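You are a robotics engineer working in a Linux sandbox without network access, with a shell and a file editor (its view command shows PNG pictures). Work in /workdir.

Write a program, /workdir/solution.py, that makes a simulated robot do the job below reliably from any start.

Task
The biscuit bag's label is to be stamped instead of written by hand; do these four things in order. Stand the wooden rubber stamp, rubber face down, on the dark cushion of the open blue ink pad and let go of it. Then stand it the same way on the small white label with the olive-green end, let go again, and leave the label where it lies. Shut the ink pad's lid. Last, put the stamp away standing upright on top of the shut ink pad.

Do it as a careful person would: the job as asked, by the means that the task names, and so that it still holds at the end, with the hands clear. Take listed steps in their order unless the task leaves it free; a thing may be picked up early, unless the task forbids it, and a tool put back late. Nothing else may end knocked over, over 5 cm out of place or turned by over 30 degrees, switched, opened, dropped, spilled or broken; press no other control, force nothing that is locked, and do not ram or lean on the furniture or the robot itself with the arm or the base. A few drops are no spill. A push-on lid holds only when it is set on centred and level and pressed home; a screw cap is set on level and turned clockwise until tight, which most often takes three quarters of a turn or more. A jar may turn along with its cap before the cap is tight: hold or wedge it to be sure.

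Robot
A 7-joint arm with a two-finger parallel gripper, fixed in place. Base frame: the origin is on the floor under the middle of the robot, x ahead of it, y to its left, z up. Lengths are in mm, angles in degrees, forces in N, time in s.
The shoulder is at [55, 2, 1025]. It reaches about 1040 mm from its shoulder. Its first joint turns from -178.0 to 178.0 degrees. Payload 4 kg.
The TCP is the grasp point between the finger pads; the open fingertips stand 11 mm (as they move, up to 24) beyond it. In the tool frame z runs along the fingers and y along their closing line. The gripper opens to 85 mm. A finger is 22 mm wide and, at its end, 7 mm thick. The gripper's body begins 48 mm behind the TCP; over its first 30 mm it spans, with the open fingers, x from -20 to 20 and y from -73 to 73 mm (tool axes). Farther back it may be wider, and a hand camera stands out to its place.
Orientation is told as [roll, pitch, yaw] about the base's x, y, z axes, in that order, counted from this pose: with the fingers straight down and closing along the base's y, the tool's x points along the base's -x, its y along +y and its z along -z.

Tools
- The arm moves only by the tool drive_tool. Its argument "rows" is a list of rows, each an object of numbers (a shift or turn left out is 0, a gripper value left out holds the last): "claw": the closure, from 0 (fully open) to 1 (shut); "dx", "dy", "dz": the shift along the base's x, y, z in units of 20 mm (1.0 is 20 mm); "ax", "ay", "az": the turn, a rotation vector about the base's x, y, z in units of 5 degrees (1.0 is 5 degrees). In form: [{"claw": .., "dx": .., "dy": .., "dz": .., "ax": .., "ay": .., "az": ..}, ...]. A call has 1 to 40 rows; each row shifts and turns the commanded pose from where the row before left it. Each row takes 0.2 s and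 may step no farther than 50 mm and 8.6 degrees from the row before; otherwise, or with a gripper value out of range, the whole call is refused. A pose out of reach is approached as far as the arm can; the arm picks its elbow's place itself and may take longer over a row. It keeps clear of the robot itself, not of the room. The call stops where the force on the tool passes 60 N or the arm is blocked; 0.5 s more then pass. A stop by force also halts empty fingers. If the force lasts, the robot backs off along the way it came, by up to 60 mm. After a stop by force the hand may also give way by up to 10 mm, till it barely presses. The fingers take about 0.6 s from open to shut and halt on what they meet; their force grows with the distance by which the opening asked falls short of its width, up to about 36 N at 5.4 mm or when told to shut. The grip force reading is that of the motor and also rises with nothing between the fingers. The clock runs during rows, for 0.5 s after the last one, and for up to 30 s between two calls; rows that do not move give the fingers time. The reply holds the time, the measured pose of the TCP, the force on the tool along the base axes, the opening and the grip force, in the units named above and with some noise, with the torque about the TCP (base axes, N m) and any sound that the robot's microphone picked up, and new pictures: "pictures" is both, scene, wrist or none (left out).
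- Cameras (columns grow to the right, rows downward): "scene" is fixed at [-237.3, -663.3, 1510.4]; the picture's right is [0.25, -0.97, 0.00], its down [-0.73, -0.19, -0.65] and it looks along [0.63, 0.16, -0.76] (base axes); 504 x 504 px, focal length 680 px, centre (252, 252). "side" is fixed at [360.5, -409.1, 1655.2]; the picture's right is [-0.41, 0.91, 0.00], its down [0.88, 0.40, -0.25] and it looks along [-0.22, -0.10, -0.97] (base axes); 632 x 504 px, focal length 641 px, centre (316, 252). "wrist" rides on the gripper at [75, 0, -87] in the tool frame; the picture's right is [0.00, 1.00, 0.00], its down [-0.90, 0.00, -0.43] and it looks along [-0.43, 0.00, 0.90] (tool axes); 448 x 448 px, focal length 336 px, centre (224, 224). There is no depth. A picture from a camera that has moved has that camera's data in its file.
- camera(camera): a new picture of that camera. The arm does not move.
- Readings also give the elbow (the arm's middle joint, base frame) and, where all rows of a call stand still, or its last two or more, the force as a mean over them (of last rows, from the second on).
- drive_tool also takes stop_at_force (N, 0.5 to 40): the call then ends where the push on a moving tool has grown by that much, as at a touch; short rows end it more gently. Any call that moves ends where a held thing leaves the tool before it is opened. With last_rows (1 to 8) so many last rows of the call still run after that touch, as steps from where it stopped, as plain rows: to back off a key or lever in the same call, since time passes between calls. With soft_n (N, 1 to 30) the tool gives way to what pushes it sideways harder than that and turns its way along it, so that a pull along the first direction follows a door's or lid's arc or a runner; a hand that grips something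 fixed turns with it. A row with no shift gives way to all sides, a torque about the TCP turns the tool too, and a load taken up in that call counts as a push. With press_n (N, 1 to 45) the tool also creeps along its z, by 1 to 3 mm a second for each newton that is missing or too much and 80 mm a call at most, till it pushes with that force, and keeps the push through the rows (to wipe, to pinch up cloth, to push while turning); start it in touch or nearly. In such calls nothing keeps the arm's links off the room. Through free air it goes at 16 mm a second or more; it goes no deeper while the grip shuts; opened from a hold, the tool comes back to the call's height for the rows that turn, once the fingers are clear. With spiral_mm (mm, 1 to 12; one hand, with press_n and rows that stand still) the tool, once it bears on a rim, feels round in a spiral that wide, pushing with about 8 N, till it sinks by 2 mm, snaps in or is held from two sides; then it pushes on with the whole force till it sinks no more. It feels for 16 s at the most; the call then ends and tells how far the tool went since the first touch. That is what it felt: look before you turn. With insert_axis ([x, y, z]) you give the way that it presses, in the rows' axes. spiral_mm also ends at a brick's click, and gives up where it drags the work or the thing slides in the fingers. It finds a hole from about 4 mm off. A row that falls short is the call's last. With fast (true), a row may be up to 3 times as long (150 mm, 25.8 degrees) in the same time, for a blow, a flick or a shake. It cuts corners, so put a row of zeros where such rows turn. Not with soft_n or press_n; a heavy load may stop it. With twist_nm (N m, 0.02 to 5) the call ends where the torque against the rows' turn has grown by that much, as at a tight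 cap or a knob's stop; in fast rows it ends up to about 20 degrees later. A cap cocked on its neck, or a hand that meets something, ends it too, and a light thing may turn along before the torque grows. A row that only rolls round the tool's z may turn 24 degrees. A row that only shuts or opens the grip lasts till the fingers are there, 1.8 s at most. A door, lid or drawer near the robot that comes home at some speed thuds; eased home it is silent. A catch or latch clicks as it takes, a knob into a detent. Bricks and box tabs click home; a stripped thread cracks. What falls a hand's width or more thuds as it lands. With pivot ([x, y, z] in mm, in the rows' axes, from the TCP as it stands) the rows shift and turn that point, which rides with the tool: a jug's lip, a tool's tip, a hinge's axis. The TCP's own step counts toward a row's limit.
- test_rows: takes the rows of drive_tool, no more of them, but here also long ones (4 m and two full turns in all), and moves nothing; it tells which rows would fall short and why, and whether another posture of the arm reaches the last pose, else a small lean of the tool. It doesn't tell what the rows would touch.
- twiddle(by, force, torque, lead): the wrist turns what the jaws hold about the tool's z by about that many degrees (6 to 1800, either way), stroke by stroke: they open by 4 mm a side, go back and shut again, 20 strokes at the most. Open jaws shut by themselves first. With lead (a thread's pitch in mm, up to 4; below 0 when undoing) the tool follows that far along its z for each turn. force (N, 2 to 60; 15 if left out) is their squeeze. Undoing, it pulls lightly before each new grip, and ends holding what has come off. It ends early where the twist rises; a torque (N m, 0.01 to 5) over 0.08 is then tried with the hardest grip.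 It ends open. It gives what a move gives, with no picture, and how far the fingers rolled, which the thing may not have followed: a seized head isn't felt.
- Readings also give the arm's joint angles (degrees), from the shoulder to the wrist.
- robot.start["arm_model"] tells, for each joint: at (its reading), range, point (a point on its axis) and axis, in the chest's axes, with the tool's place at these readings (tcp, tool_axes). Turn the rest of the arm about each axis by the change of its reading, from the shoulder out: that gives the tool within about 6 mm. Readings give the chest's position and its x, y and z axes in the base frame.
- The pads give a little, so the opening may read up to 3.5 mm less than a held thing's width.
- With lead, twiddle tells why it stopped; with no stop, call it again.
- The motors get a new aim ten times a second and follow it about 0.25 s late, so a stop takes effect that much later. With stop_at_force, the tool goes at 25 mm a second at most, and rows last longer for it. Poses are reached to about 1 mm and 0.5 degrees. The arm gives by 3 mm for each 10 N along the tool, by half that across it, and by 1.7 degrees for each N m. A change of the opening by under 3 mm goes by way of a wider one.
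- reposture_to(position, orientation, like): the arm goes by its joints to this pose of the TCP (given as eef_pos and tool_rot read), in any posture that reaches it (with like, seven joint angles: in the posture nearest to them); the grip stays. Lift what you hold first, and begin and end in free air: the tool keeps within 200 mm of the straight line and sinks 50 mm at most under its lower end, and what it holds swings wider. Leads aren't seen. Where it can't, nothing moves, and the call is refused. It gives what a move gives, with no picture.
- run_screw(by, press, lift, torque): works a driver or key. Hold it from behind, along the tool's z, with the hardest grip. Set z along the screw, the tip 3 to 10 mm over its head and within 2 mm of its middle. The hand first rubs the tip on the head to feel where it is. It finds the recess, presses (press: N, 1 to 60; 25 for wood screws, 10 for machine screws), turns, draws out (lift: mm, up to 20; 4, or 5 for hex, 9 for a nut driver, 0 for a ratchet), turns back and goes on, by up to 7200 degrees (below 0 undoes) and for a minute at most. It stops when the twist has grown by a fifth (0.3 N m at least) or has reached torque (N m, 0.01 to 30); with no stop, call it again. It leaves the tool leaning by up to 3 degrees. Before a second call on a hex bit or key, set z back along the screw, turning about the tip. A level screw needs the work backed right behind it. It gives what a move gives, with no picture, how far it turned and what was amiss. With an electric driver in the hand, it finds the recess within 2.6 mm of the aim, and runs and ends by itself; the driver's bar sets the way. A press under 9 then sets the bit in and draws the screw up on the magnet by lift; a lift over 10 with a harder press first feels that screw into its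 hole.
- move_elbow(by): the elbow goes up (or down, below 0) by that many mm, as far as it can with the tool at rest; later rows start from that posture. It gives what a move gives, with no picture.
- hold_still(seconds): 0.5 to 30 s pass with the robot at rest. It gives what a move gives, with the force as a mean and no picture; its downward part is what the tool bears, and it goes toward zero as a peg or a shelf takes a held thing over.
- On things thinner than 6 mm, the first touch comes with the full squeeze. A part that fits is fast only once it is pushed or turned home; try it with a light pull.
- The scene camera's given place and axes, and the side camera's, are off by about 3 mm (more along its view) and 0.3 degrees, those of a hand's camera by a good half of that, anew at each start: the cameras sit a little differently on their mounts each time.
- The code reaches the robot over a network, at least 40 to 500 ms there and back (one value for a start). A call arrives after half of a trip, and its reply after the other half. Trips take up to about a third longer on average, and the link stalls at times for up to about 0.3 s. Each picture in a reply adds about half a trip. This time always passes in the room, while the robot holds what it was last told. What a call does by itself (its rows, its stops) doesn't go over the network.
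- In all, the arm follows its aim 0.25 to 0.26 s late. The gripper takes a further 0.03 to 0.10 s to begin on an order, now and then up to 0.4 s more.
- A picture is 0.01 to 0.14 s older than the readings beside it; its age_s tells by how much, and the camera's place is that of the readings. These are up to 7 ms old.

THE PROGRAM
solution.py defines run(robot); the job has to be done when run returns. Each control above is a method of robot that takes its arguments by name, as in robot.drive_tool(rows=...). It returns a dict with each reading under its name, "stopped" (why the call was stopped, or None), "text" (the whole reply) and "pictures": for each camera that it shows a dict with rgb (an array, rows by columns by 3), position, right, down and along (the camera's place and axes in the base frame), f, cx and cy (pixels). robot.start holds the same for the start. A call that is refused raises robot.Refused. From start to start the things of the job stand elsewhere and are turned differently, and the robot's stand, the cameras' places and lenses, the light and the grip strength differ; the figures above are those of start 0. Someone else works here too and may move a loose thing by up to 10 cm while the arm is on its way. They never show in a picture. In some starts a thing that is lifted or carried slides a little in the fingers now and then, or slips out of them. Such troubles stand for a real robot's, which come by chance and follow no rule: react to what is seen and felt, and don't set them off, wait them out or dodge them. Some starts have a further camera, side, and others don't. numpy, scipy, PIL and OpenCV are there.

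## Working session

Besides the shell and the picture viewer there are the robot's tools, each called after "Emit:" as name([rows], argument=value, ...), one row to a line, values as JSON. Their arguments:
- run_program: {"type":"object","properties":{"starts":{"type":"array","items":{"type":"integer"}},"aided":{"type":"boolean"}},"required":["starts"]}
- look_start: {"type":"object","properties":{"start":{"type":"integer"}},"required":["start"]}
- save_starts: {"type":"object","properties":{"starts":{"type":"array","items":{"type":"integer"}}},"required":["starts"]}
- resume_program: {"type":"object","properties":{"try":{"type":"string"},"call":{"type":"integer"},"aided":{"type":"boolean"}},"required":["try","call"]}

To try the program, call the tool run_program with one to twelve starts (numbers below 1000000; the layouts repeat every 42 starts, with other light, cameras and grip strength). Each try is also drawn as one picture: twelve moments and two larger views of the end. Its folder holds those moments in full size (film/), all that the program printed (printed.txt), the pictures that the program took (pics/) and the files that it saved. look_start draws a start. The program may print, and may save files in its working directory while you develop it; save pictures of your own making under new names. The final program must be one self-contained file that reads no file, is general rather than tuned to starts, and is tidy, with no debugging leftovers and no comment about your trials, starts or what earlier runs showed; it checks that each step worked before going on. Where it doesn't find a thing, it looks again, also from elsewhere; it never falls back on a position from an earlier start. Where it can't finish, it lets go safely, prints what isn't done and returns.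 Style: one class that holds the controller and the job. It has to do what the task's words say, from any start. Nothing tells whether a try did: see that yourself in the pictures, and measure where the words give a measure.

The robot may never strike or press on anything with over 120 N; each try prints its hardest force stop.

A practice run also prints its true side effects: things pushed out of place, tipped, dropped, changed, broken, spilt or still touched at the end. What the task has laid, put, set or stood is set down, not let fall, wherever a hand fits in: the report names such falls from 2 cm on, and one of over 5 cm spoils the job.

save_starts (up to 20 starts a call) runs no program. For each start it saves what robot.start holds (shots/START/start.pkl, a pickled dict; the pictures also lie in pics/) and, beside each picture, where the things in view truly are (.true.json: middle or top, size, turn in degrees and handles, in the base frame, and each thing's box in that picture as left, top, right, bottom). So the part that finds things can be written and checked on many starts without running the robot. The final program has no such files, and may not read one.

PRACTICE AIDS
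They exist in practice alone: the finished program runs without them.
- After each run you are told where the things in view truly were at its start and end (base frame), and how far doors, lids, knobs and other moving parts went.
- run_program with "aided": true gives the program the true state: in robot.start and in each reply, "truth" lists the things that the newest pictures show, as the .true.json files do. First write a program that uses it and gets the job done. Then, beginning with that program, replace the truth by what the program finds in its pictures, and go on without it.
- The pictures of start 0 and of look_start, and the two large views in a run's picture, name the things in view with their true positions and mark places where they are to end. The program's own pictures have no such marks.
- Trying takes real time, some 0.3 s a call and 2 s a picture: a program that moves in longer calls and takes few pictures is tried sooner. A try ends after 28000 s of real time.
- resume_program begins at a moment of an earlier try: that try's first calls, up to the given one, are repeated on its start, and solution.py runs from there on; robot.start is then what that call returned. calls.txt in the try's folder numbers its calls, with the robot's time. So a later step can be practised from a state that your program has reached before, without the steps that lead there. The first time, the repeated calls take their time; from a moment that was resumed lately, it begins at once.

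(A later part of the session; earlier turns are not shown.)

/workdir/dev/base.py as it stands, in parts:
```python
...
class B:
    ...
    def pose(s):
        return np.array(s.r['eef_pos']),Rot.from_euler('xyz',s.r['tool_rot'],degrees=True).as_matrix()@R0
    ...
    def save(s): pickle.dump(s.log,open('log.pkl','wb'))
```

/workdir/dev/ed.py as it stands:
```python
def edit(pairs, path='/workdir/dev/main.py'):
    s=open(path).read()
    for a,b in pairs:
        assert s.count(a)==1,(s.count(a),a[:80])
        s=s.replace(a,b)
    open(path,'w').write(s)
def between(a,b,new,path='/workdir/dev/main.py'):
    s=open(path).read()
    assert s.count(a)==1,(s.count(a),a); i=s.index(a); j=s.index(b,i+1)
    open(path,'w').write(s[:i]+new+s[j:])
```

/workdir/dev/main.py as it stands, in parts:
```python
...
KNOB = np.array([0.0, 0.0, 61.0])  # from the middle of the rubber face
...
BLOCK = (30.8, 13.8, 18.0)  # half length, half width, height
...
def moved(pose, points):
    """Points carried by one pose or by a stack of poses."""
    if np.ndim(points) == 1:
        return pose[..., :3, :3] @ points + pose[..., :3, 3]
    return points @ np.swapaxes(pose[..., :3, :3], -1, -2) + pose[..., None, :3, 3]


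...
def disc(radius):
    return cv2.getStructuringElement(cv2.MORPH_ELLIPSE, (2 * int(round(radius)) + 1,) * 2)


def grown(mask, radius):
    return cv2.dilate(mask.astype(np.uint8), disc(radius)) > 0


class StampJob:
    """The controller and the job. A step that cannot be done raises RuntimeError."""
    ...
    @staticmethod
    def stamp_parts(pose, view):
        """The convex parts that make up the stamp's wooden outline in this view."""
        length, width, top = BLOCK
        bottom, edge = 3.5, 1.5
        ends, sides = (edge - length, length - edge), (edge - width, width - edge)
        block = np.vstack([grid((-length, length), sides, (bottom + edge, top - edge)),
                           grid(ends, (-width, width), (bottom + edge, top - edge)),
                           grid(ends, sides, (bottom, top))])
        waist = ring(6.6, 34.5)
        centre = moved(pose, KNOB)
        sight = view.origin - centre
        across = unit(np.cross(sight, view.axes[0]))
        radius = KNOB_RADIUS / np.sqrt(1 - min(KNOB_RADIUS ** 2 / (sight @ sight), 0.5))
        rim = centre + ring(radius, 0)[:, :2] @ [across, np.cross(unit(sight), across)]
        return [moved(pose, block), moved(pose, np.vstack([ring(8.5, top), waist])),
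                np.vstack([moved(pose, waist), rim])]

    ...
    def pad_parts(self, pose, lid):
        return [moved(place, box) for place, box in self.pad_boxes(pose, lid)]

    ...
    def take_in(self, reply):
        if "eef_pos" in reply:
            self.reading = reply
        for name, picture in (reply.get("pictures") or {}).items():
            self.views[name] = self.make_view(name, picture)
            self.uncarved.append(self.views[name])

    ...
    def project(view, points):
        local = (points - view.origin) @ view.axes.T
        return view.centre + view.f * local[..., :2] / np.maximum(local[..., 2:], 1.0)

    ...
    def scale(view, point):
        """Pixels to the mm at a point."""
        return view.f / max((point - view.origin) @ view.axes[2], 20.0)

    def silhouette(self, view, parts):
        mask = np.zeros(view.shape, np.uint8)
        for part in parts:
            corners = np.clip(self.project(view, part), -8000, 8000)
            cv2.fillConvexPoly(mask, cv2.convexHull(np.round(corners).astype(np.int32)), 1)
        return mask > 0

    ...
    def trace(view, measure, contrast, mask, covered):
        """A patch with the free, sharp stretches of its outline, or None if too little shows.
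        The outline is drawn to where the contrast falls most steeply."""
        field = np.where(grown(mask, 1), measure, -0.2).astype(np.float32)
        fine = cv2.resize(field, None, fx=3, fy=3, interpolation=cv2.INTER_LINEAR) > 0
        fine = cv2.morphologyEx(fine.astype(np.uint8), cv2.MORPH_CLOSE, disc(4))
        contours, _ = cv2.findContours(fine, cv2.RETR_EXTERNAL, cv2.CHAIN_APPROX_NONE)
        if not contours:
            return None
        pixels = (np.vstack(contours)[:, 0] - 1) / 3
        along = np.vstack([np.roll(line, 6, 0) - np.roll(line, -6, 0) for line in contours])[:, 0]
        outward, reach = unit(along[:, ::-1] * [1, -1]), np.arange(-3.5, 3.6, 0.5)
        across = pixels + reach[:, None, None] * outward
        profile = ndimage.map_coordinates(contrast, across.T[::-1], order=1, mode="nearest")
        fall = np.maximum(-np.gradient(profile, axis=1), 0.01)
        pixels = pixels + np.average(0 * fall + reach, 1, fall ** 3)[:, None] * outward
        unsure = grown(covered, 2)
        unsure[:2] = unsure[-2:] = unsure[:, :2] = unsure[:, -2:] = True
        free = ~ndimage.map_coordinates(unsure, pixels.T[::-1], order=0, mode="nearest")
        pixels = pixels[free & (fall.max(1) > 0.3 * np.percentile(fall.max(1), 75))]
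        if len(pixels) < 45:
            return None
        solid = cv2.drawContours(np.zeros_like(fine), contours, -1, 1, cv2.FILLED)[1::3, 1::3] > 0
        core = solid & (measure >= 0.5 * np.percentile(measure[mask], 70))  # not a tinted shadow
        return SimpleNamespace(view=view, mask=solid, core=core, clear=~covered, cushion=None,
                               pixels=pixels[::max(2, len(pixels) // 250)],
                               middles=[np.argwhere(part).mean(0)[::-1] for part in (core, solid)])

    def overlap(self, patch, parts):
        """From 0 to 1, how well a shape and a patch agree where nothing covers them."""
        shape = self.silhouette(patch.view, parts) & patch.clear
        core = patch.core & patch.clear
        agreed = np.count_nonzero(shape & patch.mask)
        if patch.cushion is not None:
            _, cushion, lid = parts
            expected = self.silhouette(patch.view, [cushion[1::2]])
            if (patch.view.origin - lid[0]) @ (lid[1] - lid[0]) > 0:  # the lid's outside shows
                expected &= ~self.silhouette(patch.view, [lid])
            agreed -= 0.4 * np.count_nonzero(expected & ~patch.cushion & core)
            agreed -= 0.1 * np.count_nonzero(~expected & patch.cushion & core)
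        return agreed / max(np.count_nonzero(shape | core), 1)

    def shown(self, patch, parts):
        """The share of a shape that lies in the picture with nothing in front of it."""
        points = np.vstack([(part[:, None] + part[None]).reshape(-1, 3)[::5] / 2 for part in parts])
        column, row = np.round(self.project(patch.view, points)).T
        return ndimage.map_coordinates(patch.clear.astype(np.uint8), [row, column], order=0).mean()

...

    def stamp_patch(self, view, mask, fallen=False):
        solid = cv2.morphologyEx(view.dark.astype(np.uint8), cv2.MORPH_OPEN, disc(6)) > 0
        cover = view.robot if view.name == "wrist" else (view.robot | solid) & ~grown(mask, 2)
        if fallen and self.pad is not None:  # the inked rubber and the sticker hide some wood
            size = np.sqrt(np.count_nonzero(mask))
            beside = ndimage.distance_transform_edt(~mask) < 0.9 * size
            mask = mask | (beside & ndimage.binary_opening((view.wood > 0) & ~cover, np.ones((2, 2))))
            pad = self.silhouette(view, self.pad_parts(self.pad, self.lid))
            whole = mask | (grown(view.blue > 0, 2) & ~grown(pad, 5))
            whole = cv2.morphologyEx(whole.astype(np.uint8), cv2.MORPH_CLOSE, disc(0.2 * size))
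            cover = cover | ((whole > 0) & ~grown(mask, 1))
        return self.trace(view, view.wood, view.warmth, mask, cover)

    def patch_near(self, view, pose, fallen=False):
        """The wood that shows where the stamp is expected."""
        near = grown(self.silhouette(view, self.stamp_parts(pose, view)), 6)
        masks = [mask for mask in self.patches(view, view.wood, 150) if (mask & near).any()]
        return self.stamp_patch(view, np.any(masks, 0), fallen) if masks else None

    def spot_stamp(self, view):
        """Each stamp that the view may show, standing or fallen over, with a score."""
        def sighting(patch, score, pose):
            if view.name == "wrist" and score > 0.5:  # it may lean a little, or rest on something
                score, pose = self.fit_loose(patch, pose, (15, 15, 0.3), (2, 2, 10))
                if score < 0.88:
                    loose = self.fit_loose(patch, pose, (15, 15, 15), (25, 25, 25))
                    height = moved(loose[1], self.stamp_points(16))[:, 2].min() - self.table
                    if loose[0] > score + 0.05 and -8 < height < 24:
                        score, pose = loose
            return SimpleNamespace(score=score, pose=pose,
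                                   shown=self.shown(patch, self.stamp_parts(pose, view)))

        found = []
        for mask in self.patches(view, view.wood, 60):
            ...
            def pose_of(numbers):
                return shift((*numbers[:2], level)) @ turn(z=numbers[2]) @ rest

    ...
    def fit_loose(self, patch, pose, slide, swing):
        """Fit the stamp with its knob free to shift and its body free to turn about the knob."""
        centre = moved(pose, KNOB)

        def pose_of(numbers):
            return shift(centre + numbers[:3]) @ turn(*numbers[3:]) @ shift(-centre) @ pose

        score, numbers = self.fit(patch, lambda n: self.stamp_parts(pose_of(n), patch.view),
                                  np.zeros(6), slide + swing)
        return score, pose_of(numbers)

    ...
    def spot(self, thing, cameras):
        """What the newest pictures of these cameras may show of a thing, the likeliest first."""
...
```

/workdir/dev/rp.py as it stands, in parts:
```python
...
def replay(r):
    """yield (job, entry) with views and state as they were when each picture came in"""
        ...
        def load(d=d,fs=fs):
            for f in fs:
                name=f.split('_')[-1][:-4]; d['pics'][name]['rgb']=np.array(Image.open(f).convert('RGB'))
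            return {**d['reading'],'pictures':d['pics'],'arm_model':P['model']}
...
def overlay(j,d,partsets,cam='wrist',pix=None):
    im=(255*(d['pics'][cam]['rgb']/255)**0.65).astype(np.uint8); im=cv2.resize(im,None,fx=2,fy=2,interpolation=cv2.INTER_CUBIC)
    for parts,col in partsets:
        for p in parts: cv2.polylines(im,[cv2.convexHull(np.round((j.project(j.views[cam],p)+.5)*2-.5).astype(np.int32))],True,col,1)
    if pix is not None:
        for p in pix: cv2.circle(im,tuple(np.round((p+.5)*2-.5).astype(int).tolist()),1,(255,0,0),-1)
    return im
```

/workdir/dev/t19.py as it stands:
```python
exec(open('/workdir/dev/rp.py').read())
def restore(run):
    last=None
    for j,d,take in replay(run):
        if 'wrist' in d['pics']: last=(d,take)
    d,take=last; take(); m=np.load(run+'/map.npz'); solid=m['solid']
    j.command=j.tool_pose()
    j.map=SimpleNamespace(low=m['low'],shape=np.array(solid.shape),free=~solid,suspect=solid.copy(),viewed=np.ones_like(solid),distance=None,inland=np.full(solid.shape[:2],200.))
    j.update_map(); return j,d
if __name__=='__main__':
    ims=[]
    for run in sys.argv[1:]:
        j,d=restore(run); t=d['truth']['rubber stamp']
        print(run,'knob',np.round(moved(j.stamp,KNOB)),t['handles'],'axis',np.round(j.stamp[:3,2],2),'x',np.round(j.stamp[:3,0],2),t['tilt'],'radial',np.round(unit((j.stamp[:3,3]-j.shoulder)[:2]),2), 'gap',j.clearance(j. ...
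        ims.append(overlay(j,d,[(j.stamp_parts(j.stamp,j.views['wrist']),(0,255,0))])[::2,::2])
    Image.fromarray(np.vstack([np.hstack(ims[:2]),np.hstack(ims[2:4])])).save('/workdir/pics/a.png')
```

```bash
cd /workdir; cat dev/t20.py; cat dev/inject.py; cat dev/build.sh; cat dev/harness.py; cat dev/brief.py
```

```text
exec(open('/workdir/dev/t19.py').read().replace("__main__","x"))
ims=[]; n=0
for run in sys.argv[1:]:
  prev=None
  for j,d,take in replay(run):
    t=d['truth'].get('rubber stamp')
    if t and 'rubber stamp' in d['fresh'] and t['tilt']>20 and 'wrist' in d['pics']:
        take(); v=j.views['wrist']; c=np.array(t['centre']); px=j.project(v,c)
        if np.linalg.norm(c-v.origin)>400 or px.min()<50 or px.max()>398 or v.robot[int(px[1]),int(px[0])]: continue
        if j.held is not None:
            j.grasp=SimpleNamespace(fallen=True); j.held=j.gripped; j.see_held(); f=SimpleNamespace(pose=j.tool_pose()@j.held,score=9,shown=1)
        else:
            if j.stamp is not None and np.linalg.norm(moved(j.stamp,KNOB)-t['handles'][0])>8: j.stamp=None
            r=j.spot('stamp',['wrist']); f=r[0] if r else None
        n+=1
        if f is not None:
            e=np.linalg.norm(moved(f.pose,KNOB)-t['handles'][0]); tl=np.degrees(np.arccos(f.pose[2,2]))
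        if f is None or e>8 or abs(tl-t['tilt'])>10 or f.score<0.82:
            print(run[5:8],run[-3:],d['n'],t['tilt'],'none' if f is None else f"{f.score:.2f} {f.shown:.2f} e{e:.0f} t{tl-t['tilt']:.0f}",end=' | ')
            p=f and j.patch_near(v,f.pose,True); im=overlay(j,d,[(j.stamp_parts(f.pose,v),(0,255,0))] if f else [],pix=p.pixels if p else None)
            if p: im[cv2.resize((~p.clear).astype(np.uint8),None,fx=2,fy=2)>0,1]//=2
            x,y=(px*2).astype(int); h=int(130*j.scale(v,c)); ims.append(cv2.resize(cv2.copyMakeBorder(im,600,600,600,600,0)[y+600-h:y+600+h,x+600-h:x+600+h],(200,200),interpolation=cv2.INTER_AREA))
print('\n',len(ims),'bad of',n)
if ims:
    ims=ims[:24]; ims+=[0*ims[0]]*(-len(ims)%6)
    Image.fromarray(np.vstack([np.hstack(ims[i:i+6]) for i in range(0,len(ims),6)])).save('/workdir/pics/a.png')

class Injected(Logged):
    done = set()
    def once(self, key):
        if key in MODE and key not in self.done:
            self.done.add(key); self.log("### inject", key); return True
    def take_in(self, reply):
        if "noside" in MODE and reply.get("pictures"):
            reply = {**reply, "pictures": {k: v for k, v in reply["pictures"].items() if k != "side"}}
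        super().take_in(reply)
    def topple(self):
        k = moved(self.stamp, KNOB); best = None
        for s in (1, -1):
            d = s * self.stamp[:3, 1]; d[2] = 0
            for h in range(0, 360, 30):
                p = turn(z=h) @ DOWNWARD; p[:3, 3] = k - 45 * d + 16 * UP
                q = shift(62 * d) @ p
                c = self.strain(np.array([p, q, shift(60 * UP) @ p])).max() + self.crowding(np.array([p, q]), self.hand_points(0), 30, ("stamp",)).max() + self.effort(p) + self.edge_cost((k + 70 * d)[None])[0] + 9 * (np.linalg.norm((k + 60 * d - self.label[:3, 3])[:2]) < 70)
                if best is None or c < best[0]: best = (c, p, q)
        _, p, q = best
        self.travel(shift(60 * UP) @ p, 0); self.drive(self.straight(p, 10)); self.drive(self.straight(q, 8)); self.drive(self.straight(shift(70 * UP) @ q, 12))
        self.find("stamp", fresh=True)
    def ink_stamp(self):
        if self.once("topple1"): self.topple()
        super().ink_stamp()
    def stamp_label(self):
        if self.once("topple2"): self.topple()
        super().stamp_label()
    def put_away(self):
        if self.once("topple3"): self.topple()
        super().put_away()
    def travel(self, goal, opening=None):
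        key = {"cushion": "drop1", "label": "drop2", "lid": "drop3"}.get(getattr(self, "aim", None))
        if "dropx" in MODE and self.held is not None and key:
            if not hasattr(self, "which"): self.which = "drop%d" % (int(abs(self.robot.start["eef_pos"][0]) * 10 + self.table * 1000) % 3 + 1); MODE.append(self.which)
        if self.held is not None and key and self.once(key):
            rng = np.random.default_rng(int(self.reading["clock"] * 10))
            body = np.vstack([self.hand_points(31), moved(self.held, self.stamp_points(12))])
            poses = self.route(goal, body, True)
            if poses is not None:
                self.drive(poses[:max(int(len(poses) * rng.uniform(0.25, 1.0)), 1)])
                for _ in range(40):
                    c = self.command[:3, 3]; a = rng.uniform(0, 2 * np.pi)
                    p = shift(c + rng.uniform(0, 15) * UP) @ turn(38 * np.cos(a), 38 * np.sin(a), 0) @ shift(-c) @ self.command
                    if np.isfinite(self.strain(p)) and self.clearance(moved(p, body)).min() > 8 and abs((p @ self.held)[2, 1]) > 0.5:
                        self.drive(self.straight(p, 10)); break
                self.grip(60); self.drive(self.straight(shift(50 * UP) @ self.command, 15)); self.grip(0)
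                self.holding(); return False
        return super().travel(goal, opening)
    def fake(self, thing):
        rng = np.random.default_rng(int(self.reading["clock"] * 10)); a = rng.uniform(0, 360); d = rng.uniform(35, 100)
        p = getattr(self, thing); c = p[:3, 3]
        setattr(self, thing, shift(c + moved(turn(z=a), np.array([d, 0, 0.]))) @ turn(z=rng.uniform(-20, 20)) @ shift(-c) @ p); self.log("fake", thing, round(a), round(d))
    def transfer(self, target):
        if target == "cushion" and self.once("stamp"): self.fake("stamp")
        return super().transfer(target)
    def place(self, target, skew):
        self.aim = target
        try: return self.place2(target, skew)
        finally: self.aim = None
    def place2(self, target, skew):
        if target == "cushion" and self.once("pad1"): self.fake("pad")
        if target == "label" and self.once("label"): self.fake("label")
        if target == "lid" and self.once("pad3"): self.fake("pad")
        return super().place(target, skew)
    def push_lid(self, wary):
        if self.once("pad2"): self.fake("pad")
        return super().push_lid(wary)
def run(robot):
    Injected(robot).run()
#!/bin/bash
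cd /workdir
if [ "$1" = final ]; then cp dev/main.py solution.py
elif [ -n "$1" ]; then (cat dev/main.py dev/harness.py; echo "MODE = '$*'.split()"; cat dev/inject.py) > solution.py
else cat dev/main.py dev/harness.py > solution.py; fi
python -m py_compile solution.py && echo built


# ---------------- dev harness
import time as _time, pickle as _pickle, traceback as _tb, functools as _ft
class Logged(StampJob):
    def __init__(self, robot):
        self.logf = open("log.txt", "w"); self.truth = {}; self.depth = 0; self.npic = 0; self.dump = []; self.was_free = False; self.t0 = _time.process_time()
        super().__init__(robot)
    def log(self, *a):
        print(f"{self.reading.get('clock',0):6.1f} p{self.npic:<3d}" + " " * self.depth, *a, file=self.logf, flush=True)
    def take_in(self, reply):
        for t in reply.get("truth") or []:
            o = self.truth.get(t["name"])
            if o and "centre" in t and "biscuit" not in t["name"] and "tart" not in t["name"] and (t["name"] != "rubber stamp" or (self.held is None and self.stamp is not None and self.was_free)):
                if np.linalg.norm(np.subtract(o["centre"], t["centre"])) > 4 and t["name"] != "ink pad lid" or abs(o.get("now", 0) - t.get("now", 0)) > 2: self.log("!!! MOVED", t["name"], o["centre"], "->", t["centre"], t.get("now", ""))
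            if t["name"] == "rubber stamp": self.was_free = self.held is None
            self.truth[t["name"]] = t
        super().take_in(reply)
        if reply.get("pictures"):
            self.npic += 1
            pics = {n: {**p, "rgb": None} for n, p in reply["pictures"].items()}
            self.dump.append(dict(reading={k: v for k, v in self.reading.items() if k not in ("pictures", "truth", "text")}, pics=pics, truth=dict(self.truth), fresh=[t["name"] for t in reply.get("truth") or []],
                 state={k: getattr(self, k) for k in "pad lid label stamp held gripped squint table table_measured".split()}))
    def err(self, thing, pose):
        name = {"pad": "ink pad", "stamp": "rubber stamp", "label": "sticky label"}[thing]
        s = f"{np.round(pose[:3,3],1)} yaw {bearing(pose[:3,0]):.1f} tilt {np.degrees(np.arccos(min(pose[2,2],1))):.1f}"
        t = self.truth.get(name)
        if t and "centre" in t:
            c = moved(pose, np.array([0, 0, {"pad": 7, "stamp": 39, "label": 2}[thing]], float))
            s += f" ERR {np.round(c - t['centre'],1)} {wrap(bearing(pose[:3,0]) - t['yaw'], 180):.1f} truetilt {t.get('tilt')}"
        return s
    def see(self, thing, shown=0.35):
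        ok = super().see(thing, shown)
        self.log("see", thing, ok, self.err(thing, getattr(self, thing)) if ok else "", f"lid {self.lid:.0f}" if ok and thing == "pad" else "")
        return ok
    def spot(self, thing, cameras):
        r = super().spot(thing, cameras)
        self.log("  spot", thing, cameras, [(round(float(f.score), 2), round(float(f.shown), 2), np.round(f.pose[:3, 3]).astype(int).tolist()) for f in r[:4]])
        return r
    def see_held(self):
        before = self.held; super().see_held(); ok = self.held is not before
        k = moved(self.held, KNOB)
        self.log("held", ok, self.err("stamp", self.tool_pose() @ self.held), "knob", np.round(k, 1))
        return ok
    def fit_loose(self, *a):
        r = super().fit_loose(*a); self.log(f"  loose {r[0]:.2f}"); return r
    def drive(self, poses, opening=None, picture=False, **options):
        r = super().drive(poses, opening, picture, **options)
        g = poses[-1]; t = self.tool_pose()
        self.log(f"drive n={len(poses)} op={opening} {options or ''} -> {np.round(t[:3,3],1)} z{np.round(t[:3,2],2)} roll {self.roll_of(t):.0f} off {np.linalg.norm((t-g)[:3,3]):.1f}/{np.linalg.norm(turn_between(t,g)):.1f} w={self.reading['width']} g={self.reading['grasp_force']} F={self.reading['wrist_force']} j={np.round(self.reading['joint angles']).astype(int).tolist()}", "STOP " + str(r)[8:60] if r else "")
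        return r
    def pad_gone(self, lid):
        r = super().pad_gone(lid); out = []
        lengthwise = range(-50, 51, 10)
        points = np.vstack([moved(self.pad, grid(lengthwise, range(-30, 31, 10), [PAD[2]])), moved(self.pad_boxes(self.pad, lid)[2][0], grid(lengthwise, range(-50, 0, 10), [LID_THICKNESS / 2]))])
        for name, view in self.views.items():
            slack = min(6 * self.scale(view, self.pad[:3, 3]), 20); clear = ~self.pad_cover(view)
            pixels = self.project(view, points).T[::-1]
            out.append((name, *(int(ndimage.map_coordinates(m.astype(np.uint8), pixels, order=0).sum()) for m in (clear & ~grown(view.blue > 0, slack), clear))))
        self.log("pad_gone", r, out); return r
    def route(self, *a):
        r = super().route(*a)
        if r is None: self.log("NO ROUTE to", np.round(a[0][:3, 3]))
        return r
    def run(self):
        try:
            super().run()
        except Exception:
            _tb.print_exc(file=self.logf); print(_tb.format_exc()[-900:])
        self.log("cpu", round(_time.process_time() - self.t0))
        _pickle.dump(dict(dump=self.dump, model=self.robot.start["arm_model"]), open("dump.pkl", "wb"))
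        if self.map is not None:
            np.savez_compressed("map.npz", solid=self.map.distance < 3, low=self.map.low, pad=self.pad, label=self.label)
def _wrapm(name):
    def m(self, *a, **k):
        if name == "raise_elbow" and self.reading["elbow"][2] > self.shoulder[2] + 150: return
        self.log(">" + name, *[x for x in a if isinstance(x, (str, int, float, np.integer))]); self.depth += 1
        t = _time.process_time()
        try:
            r = getattr(super(Logged, self), name)(*a, **k)
        finally:
            self.depth -= 1
        d = {k: (v if np.ndim(v) < 2 else np.round(v[:3, 1:3].T, 2).tolist()) for k, v in vars(r).items()} if isinstance(r, SimpleNamespace) else r if not isinstance(r, np.ndarray) else ""
        if isinstance(r, tuple): d = (np.round(r[0][:3, 2], 2), r[1])
        if r is not None or name.startswith("plan"): self.log("<" + name, d, f"{_time.process_time() - t:.1f}s")
        return r
    setattr(Logged, name, m)
for _n in "find look_round plan_transfer plan_raising plan_push pick place set_down put_down laying_pose raise_elbow has_moved transfer push_lid withdraw".split():
    if hasattr(StampJob, _n): _wrapm(_n)
def run(robot):
    Logged(robot).run()
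import sys,re
for run in sys.argv[1:]:
    L=open(run+'/log.txt').read().split('\n'); out=[]
    for l in L:
        t=l[12:].strip()
        if t.startswith('>transfer'): out.append('|'+t[10:13])
        elif t.startswith('###'): out.append('#'+t.split()[-1])
        elif 'held thing left' in t: out.append('SLIP')
        elif t.startswith('<plan_raising'): out.append('R('+('None' if 'None' in t[:20] else ('knob' if "'width': 31" in t else 'block')+(',up' if 'True' in t else ',lay'))+')')
        elif t.startswith('<plan_transfer None'): out.append('NOPLAN')
        elif t.startswith('<pick False'): out.append('pickF')
        elif t.startswith('<place False'): out.append('placeF')
        elif t.startswith('<set_down False'): out.append('setF')
        elif t.startswith('<push_lid'): out.append('lid:'+t.split()[1])
        elif t.startswith('NO ROUTE'): out.append('NOROUTE')
        elif t.startswith('>look_round'): out.append('lr')
        elif t.startswith('!!! MOVED') and 'lid' not in t and 'rubber' not in t and 'ink pad' not in t: out.append('MOVED:'+t[10:22])
        elif t.startswith('see stamp True') and float(re.search(r' tilt ([\d.]+)',t).group(1))>25 and out[-1]!='fallen': out.append('fallen')
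    print(run[5:],' '.join(out))
```

```bash
cd /workdir; cat dev/t19.py; cat dev/rp.py; diff <(sed -n '/def resting_fits/,/def fit_loose/p' dev/main.py) <(sed -n '/def spot_stamp/,/def fit_loose/p' dev/main_v22.py) | head -90; ls runs | tail -30
```

```text
exec(open('/workdir/dev/rp.py').read())
def restore(run):
    last=None
    for j,d,take in replay(run):
        if 'wrist' in d['pics']: last=(d,take)
    d,take=last; take(); m=np.load(run+'/map.npz'); solid=m['solid']
    j.command=j.tool_pose()
    j.map=SimpleNamespace(low=m['low'],shape=np.array(solid.shape),free=~solid,suspect=solid.copy(),viewed=np.ones_like(solid),distance=None,inland=np.full(solid.shape[:2],200.))
    j.update_map(); return j,d
if __name__=='__main__':
    ims=[]
    for run in sys.argv[1:]:
        j,d=restore(run); t=d['truth']['rubber stamp']
        print(run,'knob',np.round(moved(j.stamp,KNOB)),t['handles'],'axis',np.round(j.stamp[:3,2],2),'x',np.round(j.stamp[:3,0],2),t['tilt'],'radial',np.round(unit((j.stamp[:3,3]-j.shoulder)[:2]),2), 'gap',j.clearance(j.knob()[None],('stamp','table')))
        ims.append(overlay(j,d,[(j.stamp_parts(j.stamp,j.views['wrist']),(0,255,0))])[::2,::2])
    Image.fromarray(np.vstack([np.hstack(ims[:2]),np.hstack(ims[2:4])])).save('/workdir/pics/a.png')
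import sys,json,pickle,types,glob,os
import numpy as np
from PIL import Image
exec(open('/workdir/dev/main.py').read())
def replay(r):
    """yield (job, entry) with views and state as they were when each picture came in"""
    P=pickle.load(open(r+'/dump.pkl','rb')); D=P['dump']
    files=sorted(glob.glob(r+'/pics/*.png')); k=0; j=None
    for n,d in enumerate(D):
        fs=files[k:k+len(d['pics'])]; k+=len(fs)
        def load(d=d,fs=fs):
            for f in fs:
                name=f.split('_')[-1][:-4]; d['pics'][name]['rgb']=np.array(Image.open(f).convert('RGB'))
            return {**d['reading'],'pictures':d['pics'],'arm_model':P['model']}
        if j is None: j=StampJob(types.SimpleNamespace(start=load()))
        def take(d=d,load=load):
            for a,v in d['state'].items(): setattr(j,a,v)
            j.take_in(load()); j.uncarved=[]
        d['n']=n+1; d['files']=fs
        yield j,d,take
def overlay(j,d,partsets,cam='wrist',pix=None):
    im=(255*(d['pics'][cam]['rgb']/255)**0.65).astype(np.uint8); im=cv2.resize(im,None,fx=2,fy=2,interpolation=cv2.INTER_CUBIC)
    for parts,col in partsets:
        for p in parts: cv2.polylines(im,[cv2.convexHull(np.round((j.project(j.views[cam],p)+.5)*2-.5).astype(np.int32))],True,col,1)
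    if pix is not None:
        for p in pix: cv2.circle(im,tuple(np.round((p+.5)*2-.5).astype(int).tolist()),1,(255,0,0),-1)
    return im
1,15c1,17
<     def resting_fits(self, view, mask):
<         """How well the stamp fits a patch of wood in each of the ways that it can rest."""
<         patch = self.stamp_patch(view, mask)
<         place = patch and self.on_level(view, patch.middles[0], self.table + 30)
<         if place is None:
<             return []
<         area = np.count_nonzero(mask) / self.scale(view, place) ** 2
<         hue = np.median(view.red[mask] / (view.yellow - view.red / 2)[mask])
<         if not (500 < area < 5000 and 0.5 < hue < 1.0):  # biscuits are yellower
<             return []
<         rests = [self.grounded(turn(x, y)) for x, y in RESTS]
<         fits, levels = [], {self.level_under(point) for point in place + ring(35, 0)}
<         for rest, level in itertools.product(rests, levels):
<             def pose_of(numbers):
<                 return shift((*numbers[:2], level)) @ turn(z=numbers[2]) @ rest
---
>     def spot_stamp(self, view):
>         """Each stamp that the view may show, standing or fallen over, with a score."""
>         rests = [np.eye(4), shift((0, 40, 14.5)) @ turn(x=89), shift((-40, 0, 30)) @ turn(y=104)]
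>         found = []
>         for mask in self.patches(view, view.wood, 60):
>             patch = self.stamp_patch(view, mask)
>             place = patch and self.on_level(view, patch.middles[0], self.table + 30)
>             if place is None:
>                 continue
>             area = np.count_nonzero(mask) / self.scale(view, place) ** 2
>             hue = np.median(view.red[mask] / (view.yellow - view.red / 2)[mask])
>             if not (500 < area < 5000 and 0.5 < hue < 1.0):  # biscuits are yellower
>                 continue
>             fits, levels = [], {self.level_under(point) for point in place + ring(35, 0)}
>             for rest, level in itertools.product(rests, levels):
>                 def pose_of(numbers):
>                     return shift((*numbers[:2], level)) @ turn(z=numbers[2]) @ rest
17,19c19,20
<             standing, leaning = rest[2, 2] > STANDING, 0.5 < rest[2, 2] < STANDING
<             if not standing:
<                 if any(fit[0] > (0.88 if leaning else 0.93) for fit in fits):
---
>                 standing = rest is rests[0]
>                 if not standing and any(score > 0.93 for score, _ in fits):
21,29c22,37
<                 patch = self.stamp_patch(view, mask, fallen=True) or patch
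<             guesses = [(*place[:2], yaw) for yaw in range(0, 180 if standing else 360, 20)]
<             score, numbers = self.best_fit(
<                 patch, lambda n: self.stamp_parts(pose_of(n), view), guesses, (99, 99, 99), 2)
<             if numbers is not None:
<                 afloat = self.level_under(np.append(numbers[:2], level)) != level
<                 score += 0.02 * standing - 0.03 * leaning - 0.1 * afloat
<                 fits.append((score, pose_of(numbers), patch))
<         return fits
---
>                 guesses = [(*place[:2], yaw) for yaw in range(0, 180 if standing else 360, 20)]
>                 score, numbers = self.best_fit(
>                     patch, lambda n: self.stamp_parts(pose_of(n), view), guesses, (99, 99, 99), 2)
>                 if numbers is not None:
>                     afloat = self.level_under(np.append(numbers[:2], level)) != level
>                     fits.append((score + 0.02 * standing - 0.1 * afloat, pose_of(numbers)))
>             score, pose = max(fits, key=score_of, default=(0.0, None))
>             if view.name == "wrist" and score > 0.5:  # it may lean a little, or rest on something
>                 score, pose = self.fit_loose(patch, pose, (15, 15, 0.3), (2, 2, 10))
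>                 if score < 0.88:
>                     loose = self.fit_loose(patch, pose, (15, 15, 15), (25, 25, 25))
>                     score, pose = loose if loose[0] > score + 0.05 else (score, pose)
>             if score > (0.75 if view.name == "wrist" else 0.6):
>                 shown = self.shown(patch, self.stamp_parts(pose, view))
>                 found.append(SimpleNamespace(score=score, shown=shown, pose=pose))
>         return found
025_start840
025_start841
025_start842
025_start843
025_start844
025_start845
025_start846
025_start847
025_start848
025_start849
025_start850
025_start851
026_start852
026_start853
026_start854
026_start855
026_start856
026_start857
026_start858
026_start859
027_start852
027_start855
027_start857
027_start858
027_start860
027_start861
027_start862
027_start863
028_start852
028_start857
```

```bash
cd /workdir; cat > dev/t22.py <<'EOF'
# cache of fallen-stamp cases
exec(open('/workdir/dev/rp.py').read())
import copy
C=[]
for run in sys.argv[1:]:
  if not os.path.exists(run+'/dump.pkl'): continue
  last=None
  for j,d,take in replay(run):
    t=d['truth'].get('rubber stamp')
    if t and 'rubber stamp' in d['fresh'] and t['tilt']>20 and 'wrist' in d['pics'] and d['state']['held'] is None:
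        take(); v=j.views['wrist']; c=np.array(t['centre']); px=j.project(v,c)
        if np.linalg.norm(c-v.origin)>400 or px.min()<50 or px.max()>398 or v.robot[int(px[1]),int(px[0])]: continue
        key=(tuple(np.round(c/3)),tuple(np.round(v.origin/15)))
        if key==last: continue
        last=key
        C.append(dict(name=f"{run[5:8]}_{run[-3:]}_{d['n']}",d=copy.deepcopy(d),model=pickle.load(open(run+'/dump.pkl','rb'))['model']))
print(len(C)); pickle.dump(C,open('/workdir/dev/fallen.pkl','wb'))
EOF
python dev/t22.py runs/025_start8{42,50} runs/026_* runs/027_* runs/028_*
cat > dev/t23.py <<'EOF'
exec(open('/workdir/dev/rp.py').read())
from multiprocessing import Pool
C=pickle.load(open('/workdir/dev/fallen.pkl','rb'))
def job(c):
    d=c['d']; j=StampJob(types.SimpleNamespace(start={**d['reading'],'pictures':d['pics'],'arm_model':c['model']}))
    for a,v in d['state'].items(): setattr(j,a,v)
    j.take_in({**d['reading'],'pictures':d['pics']}); return j,d
def one(i):
    c=C[i]; j,d=job(c); t=d['truth']['rubber stamp']; v=j.views['wrist']; ce=np.array(t['centre']); px=j.project(v,ce)
    if j.stamp is not None and np.linalg.norm(moved(j.stamp,KNOB)-t['handles'][0])>8: j.stamp=None
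    log=[]; rf=j.resting_fits
    def spy(*a):
        r=rf(*a); log.append([(round(f[0],2),int(np.linalg.norm(moved(f[1],KNOB)-t['handles'][0]))) for f in r]); return r
    j.resting_fits=spy
    r=j.spot('stamp',['wrist']); f=r[0] if r else None
    if f is not None:
        e=np.linalg.norm(moved(f.pose,KNOB)-t['handles'][0]); tl=np.degrees(np.arccos(f.pose[2,2]))
    if f is None or e>8 or abs(tl-t['tilt'])>10 or f.score<0.82:
        s=f"{i} {c['name']} tilt {t['tilt']} dist {np.linalg.norm(ce-v.origin):.0f} "+('none' if f is None else f"{f.score:.2f} sh{f.shown:.2f} e{e:.0f} t{tl-t['tilt']:.0f}")+' '+str([l for l in log if l]).replace('np.float64','').replace(' ','')
        p=f and j.patch_near(v,f.pose,True); im=overlay(j,d,[(j.stamp_parts(f.pose,v),(0,255,0))] if f else [],pix=p.pixels if p else None)
        if p: im[cv2.resize((~p.clear).astype(np.uint8),None,fx=2,fy=2)>0,1]//=2
        x,y=(px*2).astype(int); h=int(130*j.scale(v,ce)); im=cv2.resize(cv2.copyMakeBorder(im,600,600,600,600,0)[y+600-h:y+600+h,x+600-h:x+600+h],(200,200),interpolation=cv2.INTER_AREA)
        cv2.putText(im,str(i),(2,14),0,0.5,(255,255,0),1)
        return s,im
    return None,(e,f.score)
if __name__=='__main__':
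    cv2.setNumThreads(1)
    idx=[int(a) for a in sys.argv[1:]] or range(len(C))
    R=Pool(2).map(one,idx,1); ims=[im for s,im in R if s]
    for s,_ in R:
        if s: print(s)
    g=np.array([x for s,x in R if not s]); print(len(ims),'bad of',len(R),'good: err',np.round(np.percentile(g[:,0],[50,90]),1) if len(g) else '','score',np.round(np.percentile(g[:,1],[10,50]),2) if len(g) else '')
    if ims:
        ims=ims[:24]; ims+=[0*ims[0]]*(-len(ims)%6)
        Image.fromarray(np.vstack([np.hstack(ims[i:i+6]) for i in range(0,len(ims),6)])).save('/workdir/pics/a.png')
EOF
export OMP_NUM_THREADS=1 OPENBLAS_NUM_THREADS=1; time python dev/t23.py
```

```text
125
39 026_854_11 tilt 89 dist 317 none [[((0.58),51),((0.66),46),((0.65),48),((0.65),41),((0.55),47)]]
44 026_855_11 tilt 92 dist 306 0.90 sh1.00 e4 t17 [[((0.63),49),((0.51),36),((0.72),4),((0.6),17),((0.89),4),((0.78),14)]]
45 026_855_14 tilt 92 dist 295 0.80 sh0.99 e50 t18 [[((0.67),52),((0.53),41),((0.75),4),((0.68),16),((0.79),49),((0.72),13),((0.55),37),((0.48),23),((0.59),65),((0.56),57)]]
47 026_855_18 tilt 92 dist 362 0.91 sh1.00 e21 t11 [[((0.59),51),((0.61),53),((0.64),6),((0.58),25),((0.8),2),((0.88),20)]]
48 026_855_19 tilt 92 dist 337 0.89 sh1.00 e5 t11 [[((0.62),54),((0.61),54),((0.61),6),((0.61),19),((0.86),4),((0.74),16),((0.57),55),((0.47),53),((0.71),45),((0.66),57)]]
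49 026_855_20 tilt 92 dist 298 none [[((0.7),4),((0.62),22),((0.47),2),((0.49),18),((0.55),59),((0.44),48),((0.33),60),((0.49),37)]]
50 026_855_21 tilt 92 dist 329 none [[((0.61),3),((0.51),25),((0.36),3),((0.38),19),((0.5),56),((0.4),42),((0.23),67),((0.4),43)]]
54 026_857_17 tilt 89 dist 327 none [[((0.51),48),((0.53),48),((0.65),52),((0.65),41),((0.54),78)]]
57 026_857_26 tilt 89 dist 394 0.79 sh0.94 e51 t15 [[((0.6),49),((0.55),48),((0.72),50),((0.37),57),((0.59),48)]]
59 026_857_36 tilt 89 dist 362 none [[((0.72),1),((0.53),3),((0.39),61),((0.53),95)]]
60 026_857_37 tilt 89 dist 359 none [[((0.51),48),((0.53),48),((0.65),51),((0.62),42),((0.56),53)]]
64 026_858_52 tilt 108 dist 298 none [[((0.44),48),((0.48),45),((0.54),44),((0.57),43),((0.45),73)]]
65 026_858_55 tilt 108 dist 292 none [[((0.66),48),((0.5),46),((0.72),47),((0.48),55),((0.59),64)]]
66 026_858_62 tilt 108 dist 357 none []
74 028_852_27 tilt 89 dist 313 none [[((0.48),46),((0.53),43),((0.62),47),((0.63),40),((0.56),55)]]
95 028_857_14 tilt 108 dist 292 none [[((0.72),48),((0.52),2),((0.71),2),((0.47),55),((0.5),74)]]
96 028_857_17 tilt 108 dist 395 none [[((0.67),49),((0.43),2),((0.61),3),((0.45),56),((0.51),77)]]
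101 028_857_40 tilt 108 dist 294 none [[((0.74),48),((0.52),1),((0.7),3),((0.48),55),((0.55),64)]]
103 028_857_47 tilt 108 dist 293 none [[((0.75),48),((0.54),1),((0.72),3),((0.48),54),((0.54),64)]]
105 028_857_54 tilt 108 dist 294 none [[((0.75),48),((0.58),6),((0.74),3),((0.49),38),((0.55),64)]]
107 028_857_61 tilt 108 dist 290 0.76 sh1.00 e1 t-1 [[((0.75),48),((0.57),0),((0.74),3),((0.49),38),((0.55),63)]]
108 028_857_64 tilt 108 dist 379 0.76 sh1.00 e48 t-107 [[((0.77),48),((0.59),1),((0.74),3),((0.5),38),((0.56),63)]]
112 028_857_91 tilt 108 dist 316 0.81 sh0.35 e2 t-1 [[((0.51),48),((0.81),2),((0.65),54),((0.4),65)]]
113 028_857_94 tilt 108 dist 291 0.81 sh0.86 e47 t-0 [[((0.69),46),((0.66),1),((0.8),46),((0.49),51),((0.58),71)]]
115 028_857_99 tilt 108 dist 140 0.96 sh0.73 e96 t-56 [[((0.66),109),((0.63),89),((0.7),78),((0.71),52),((0.92),96)]]
117 028_857_103 tilt 108 dist 297 none [[((0.65),47),((0.51),45),((0.7),46),((0.48),54),((0.59),73)]]
26 bad of 125 good: err [3.2 5.4] score [0.89 0.94]
real	1m12.934s
user	2m17.314s
sys	0m5.435s
```

View /workdir/pics/a.png

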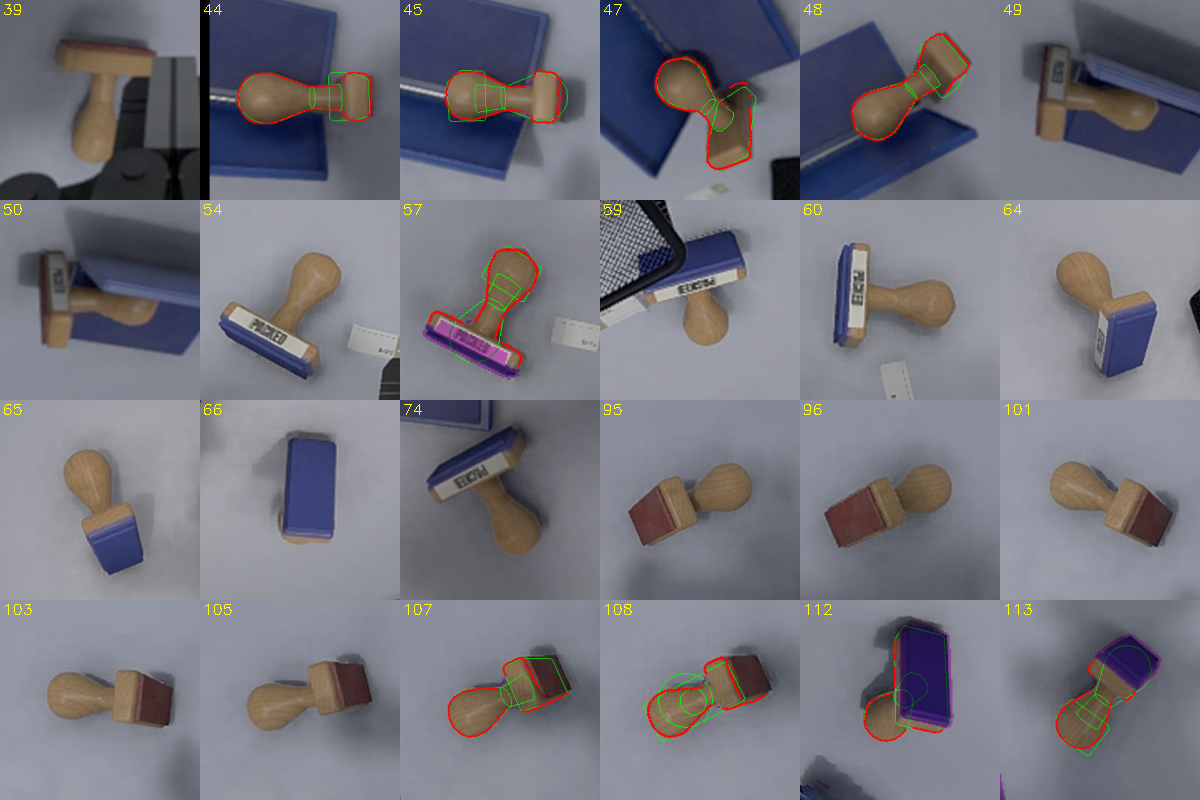

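```bash
cd /workdir/dev; cp main.py main_v28.py; cat > /tmp/e.py <<'EOF'
from ed import *
edit([
('''    def stamp_parts(pose, view):
        """The convex parts that make up the stamp's wooden outline in this view."""
        length, width, top = BLOCK
        bottom, edge = 3.5, 1.5
''','''    def stamp_parts(pose, view, with_rubber=False):
        """The convex parts that make up the stamp's wooden outline in this view."""
        length, width, top = BLOCK
        bottom, edge = 0.0 if with_rubber else 3.5, 1.5
'''),
('''clear=~covered, cushion=None,
                               pixels=''','''clear=~covered,
                               cushion=None, rubber=None,
                               pixels='''),
('''            agreed -= 0.1 * np.count_nonzero(~expected & patch.cushion & core)
''','''            agreed -= 0.1 * np.count_nonzero(~expected & patch.cushion & core)
        if patch.rubber is not None:
            agreed -= np.count_nonzero(patch.rubber & shape & ~self.silhouette(patch.view, parts[:1]))
'''),
('''self.shown(patch, self.stamp_parts(pose, view)))

        found = []''','''self.shown(patch, self.stamp_shape(patch, pose)))

        found = []'''),
('''patch, lambda n: self.stamp_parts(pose_of(n), view), guesses, (99, 99, 99), 2)''',
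 '''patch, lambda n: self.stamp_shape(patch, pose_of(n)), guesses, (99, 99, 99), 2)'''),
('''lambda n: self.stamp_parts(pose_of(n), patch.view),''','''lambda n: self.stamp_shape(patch, pose_of(n)),'''),
])
between('    def stamp_patch(self','    def patch_near(','''    def stamp_patch(self, view, mask, fallen=False):
        """The patch of a stamp's wood. A fallen one shows its rubber and its sticker too."""
        solid = cv2.morphologyEx(view.dark.astype(np.uint8), cv2.MORPH_OPEN, disc(6)) > 0
        cover = view.robot if view.name == "wrist" else (view.robot | solid) & ~grown(mask, 2)
        if not fallen or self.pad is None:
            return self.trace(view, view.wood, view.warmth, mask, cover)
        size = np.sqrt(np.count_nonzero(mask))
        pad = grown(self.silhouette(view, self.pad_parts(self.pad, self.lid)), 5)
        rubber = ((view.red > 0.4) & (view.wood < 0)) | ((view.blue > 0) & ~pad)
        beside = (ndimage.distance_transform_edt(~mask) < 1.5 * size) & ~cover
        whole = mask | ndimage.binary_opening((rubber | (view.wood > 0)) & beside, np.ones((2, 2)))
        whole = cv2.morphologyEx(whole.astype(np.uint8), cv2.MORPH_CLOSE, disc(0.2 * size))
        pieces = ndimage.label(whole)[0]
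        whole = np.isin(pieces, pieces[mask]) & (whole > 0)
        patch = self.trace(view, 0.4 * whole - 0.2, np.abs(view.warmth), whole, cover)
        if patch is not None:
            patch.rubber = rubber & whole
        return patch

    def stamp_shape(self, patch, pose):
        return self.stamp_parts(pose, patch.view, patch.rubber is not None)

''')
EOF
PYTHONPATH=. python /tmp/e.py; cat ed.py; cd ..; export OMP_NUM_THREADS=1 OPENBLAS_NUM_THREADS=1; time python dev/t23.py
```

```text
def edit(pairs, path='/workdir/dev/main.py'):
    s=open(path).read()
    for a,b in pairs:
        assert s.count(a)==1,(s.count(a),a[:80])
        s=s.replace(a,b)
    open(path,'w').write(s)
def between(a,b,new,path='/workdir/dev/main.py'):
    s=open(path).read()
    assert s.count(a)==1,(s.count(a),a); i=s.index(a); j=s.index(b,i+1)
    open(path,'w').write(s[:i]+new+s[j:])
44 026_855_11 tilt 92 dist 306 0.92 sh1.00 e4 t13 [[((0.63),49),((0.51),36),((0.71),5),((0.6),17),((0.9),4),((0.78),14)]]
46 026_855_17 tilt 92 dist 250 0.90 sh1.00 e4 t18 [[((0.6),58),((0.49),51),((0.66),4),((0.54),16),((0.9),3),((0.73),13)]]
48 026_855_19 tilt 92 dist 337 0.90 sh1.00 e14 t7 [[((0.62),54),((0.61),54),((0.63),7),((0.6),19),((0.86),4),((0.77),16),((0.55),56),((0.54),54),((0.72),45),((0.62),60)]]
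49 026_855_20 tilt 92 dist 298 none [[((0.69),3),((0.65),22),((0.51),2),((0.53),17),((0.5),57),((0.38),25),((0.36),60),((0.51),39)]]
50 026_855_21 tilt 92 dist 329 none [[((0.67),2),((0.59),23),((0.44),3),((0.47),17),((0.46),58),((0.34),24),((0.31),67),((0.45),44)]]
51 026_855_22 tilt 92 dist 327 0.93 sh1.00 e5 t12 [[((0.54),59),((0.61),54),((0.66),6),((0.55),18),((0.92),5),((0.78),15)]]
52 026_855_23 tilt 92 dist 310 0.90 sh1.00 e13 t2 [[((0.51),51),((0.48),45),((0.7),5),((0.68),22),((0.79),1),((0.76),17),((0.59),56),((0.57),51),((0.53),56),((0.45),58)]]
66 026_858_62 tilt 108 dist 357 none []
115 028_857_99 tilt 108 dist 140 0.92 sh0.28 e70 t-58 [[((0.66),109),((0.4),117),((0.46),46),((0.5),37),((0.45),53)]]
9 bad of 125 good: err [3.  5.3] score [0.89 0.93]
real	1m5.107s
user	2m0.737s
sys	0m5.601s
```

View /workdir/pics/a.png

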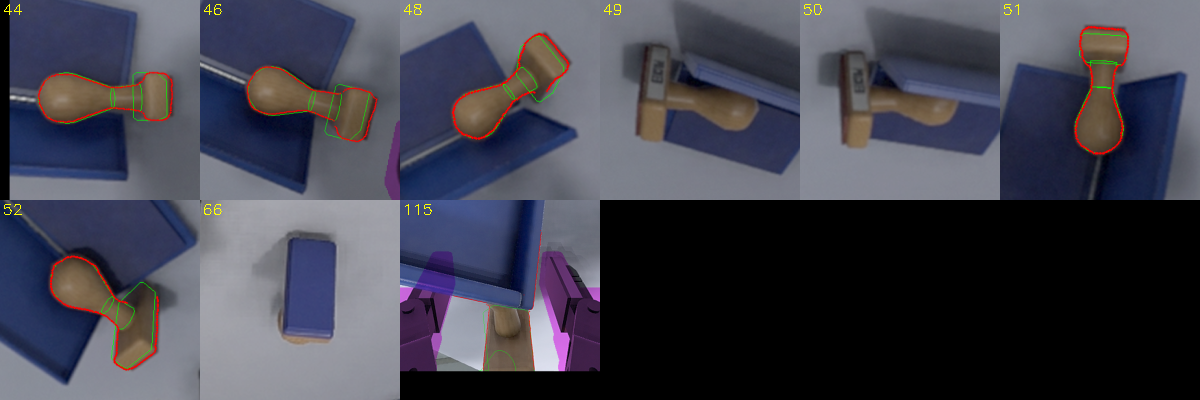

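```bash
cd /workdir; cat > dev/t24.py <<'EOF'
# standing stamps (and fallen ones in fixed cameras): wrong or missed sightings
exec(open('/workdir/dev/rp.py').read())
from multiprocessing import Pool
def one(run):
    out=[]; ims=[]
    for j,d,take in replay(run):
        t=d['truth'].get('rubber stamp')
        if not(t and 'rubber stamp' in d['fresh'] and d['state']['held'] is None): continue
        take()
        for cam in d['pics']:
            v=j.views[cam]; c=np.array(t['centre']); px=j.project(v,c)
            if px.min()<30 or px[0]>v.shape[1]-30 or px[1]>v.shape[0]-30 or v.robot[int(px[1]),int(px[0])]: continue
            if t['tilt']>20 and cam=='wrist': continue
            if cam=='wrist' and np.linalg.norm(c-v.origin)>480 or not j.table_measured: continue
            r=j.spot('stamp',[cam]); f=r[0] if r else None
            e=np.linalg.norm(moved(f.pose,KNOB)-t['handles'][0]) if f else -1; tl=np.degrees(np.arccos(min(f.pose[2,2],1))) if f else 0
            kind='none' if f is None else 'wrong' if e>12 or abs(tl-t['tilt'])>15 else 'ok'
            out.append((cam,t['tilt']>20,kind))
            if kind=='wrong' and f.score>0.78 or (kind=='none' and cam=='wrist'):
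                print(run[5:8],run[-3:],d['n'],cam,t['tilt'],'none' if f is None else f"{f.score:.2f} {f.shown:.2f} e{e:.0f} t{tl-t['tilt']:.0f}",flush=True)
                im=overlay(j,d,[(j.stamp_parts(f.pose,v),(0,255,0))] if f else [],cam)
                x,y=(px*2).astype(int); h=min(int(130*j.scale(v,c)),590); ims.append(cv2.resize(cv2.copyMakeBorder(im,600,600,600,600,0)[y+600-h:y+600+h,x+600-h:x+600+h],(200,200),interpolation=cv2.INTER_AREA))
    return out,ims
if __name__=='__main__':
    import collections
    cv2.setNumThreads(1)
    R=Pool(2).map(one,sys.argv[1:],1); print(sorted(collections.Counter(sum([r[0] for r in R],[])).items())); ims=sum([r[1] for r in R],[])
    if ims:
        ims=ims[:24]; ims+=[0*ims[0]]*(-len(ims)%6)
        Image.fromarray(np.vstack([np.hstack(ims[i:i+6]) for i in range(0,len(ims),6)])).save('/workdir/pics/a.png')
EOF
export OMP_NUM_THREADS=1 OPENBLAS_NUM_THREADS=1; time python dev/t24.py runs/025_* runs/027_* runs/028_*
```

```text
027 862 5 wrist 0 0.95 1.00 e14 t2
028 852 49 wrist 0 none
028 857 45 scene 108 0.79 0.97 e55 t-1
[(('scene', False, 'ok'), 65), (('scene', True, 'ok'), 38), (('scene', True, 'wrong'), 5), (('side', False, 'ok'), 47), (('side', True, 'none'), 3), (('side', True, 'ok'), 25), (('side', True, 'wrong'), 4), (('wrist', False, 'none'), 1), (('wrist', False, 'ok'), 219), (('wrist', False, 'wrong'), 1)]
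real	2m12.764s
user	4m3.968s
sys	0m2.511s
```

View /workdir/pics/a.png

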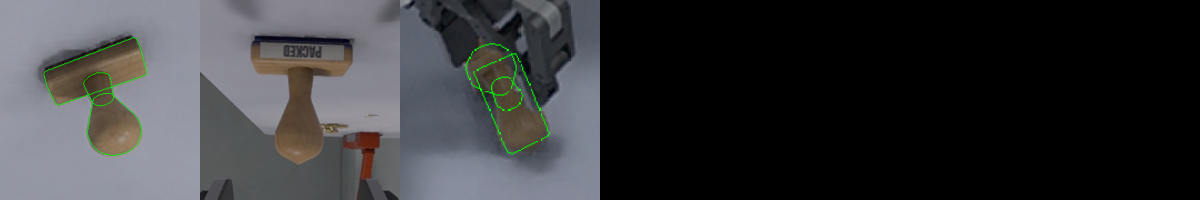

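```bash
cd /workdir; grep -n "p5 \|p4 \|p6 " runs/027_start862/log.txt | cut -c1-220 | head -20; dev/build.sh drop1 drop2 drop3
```

```text
14:  18.9 p4    drive n=10 op=85.0  -> [ 164.5 -518.2  963. ] z[-0.31 -0.27 -0.91] roll -75 off 1.3/0.3 w=85.3 g=0.0 F=[0.7, 0.3, 0.1] j=[-66, 29, -2, 89, 29, 59, -89] 
15:  18.9 p4      loose 0.98
16:  18.9 p4      spot stamp ['wrist'] [(0.98, 1.0, [121, -556, 745])]
17:  18.9 p4    see stamp True [ 120.8 -555.7  745.1] yaw 102.2 tilt 0.2 ERR [ 0.6  4.3 -4.9] 0.2 truetilt 0 
18:  18.9 p4   >look_round
19:  26.0 p5    drive n=20 op=85.0  -> [ -68.5 -654.6  970.6] z[ 0.47 -0.17 -0.86] roll -86 off 1.4/0.2 w=85.3 g=0.1 F=[0.6, -0.2, 0.7] j=[-117, 56, -8, 38, -24, 87, -86] 
20:  33.2 p6    drive n=28 op=85.0  -> [  90.2 -575.8  964. ] z[-0.25 -0.7  -0.67] roll -38 off 1.0/0.2 w=85.3 g=0.2 F=[0.3, -0.2, -0.2] j=[-51, 26, 31, 116, 87, 13, -118] 
built
```

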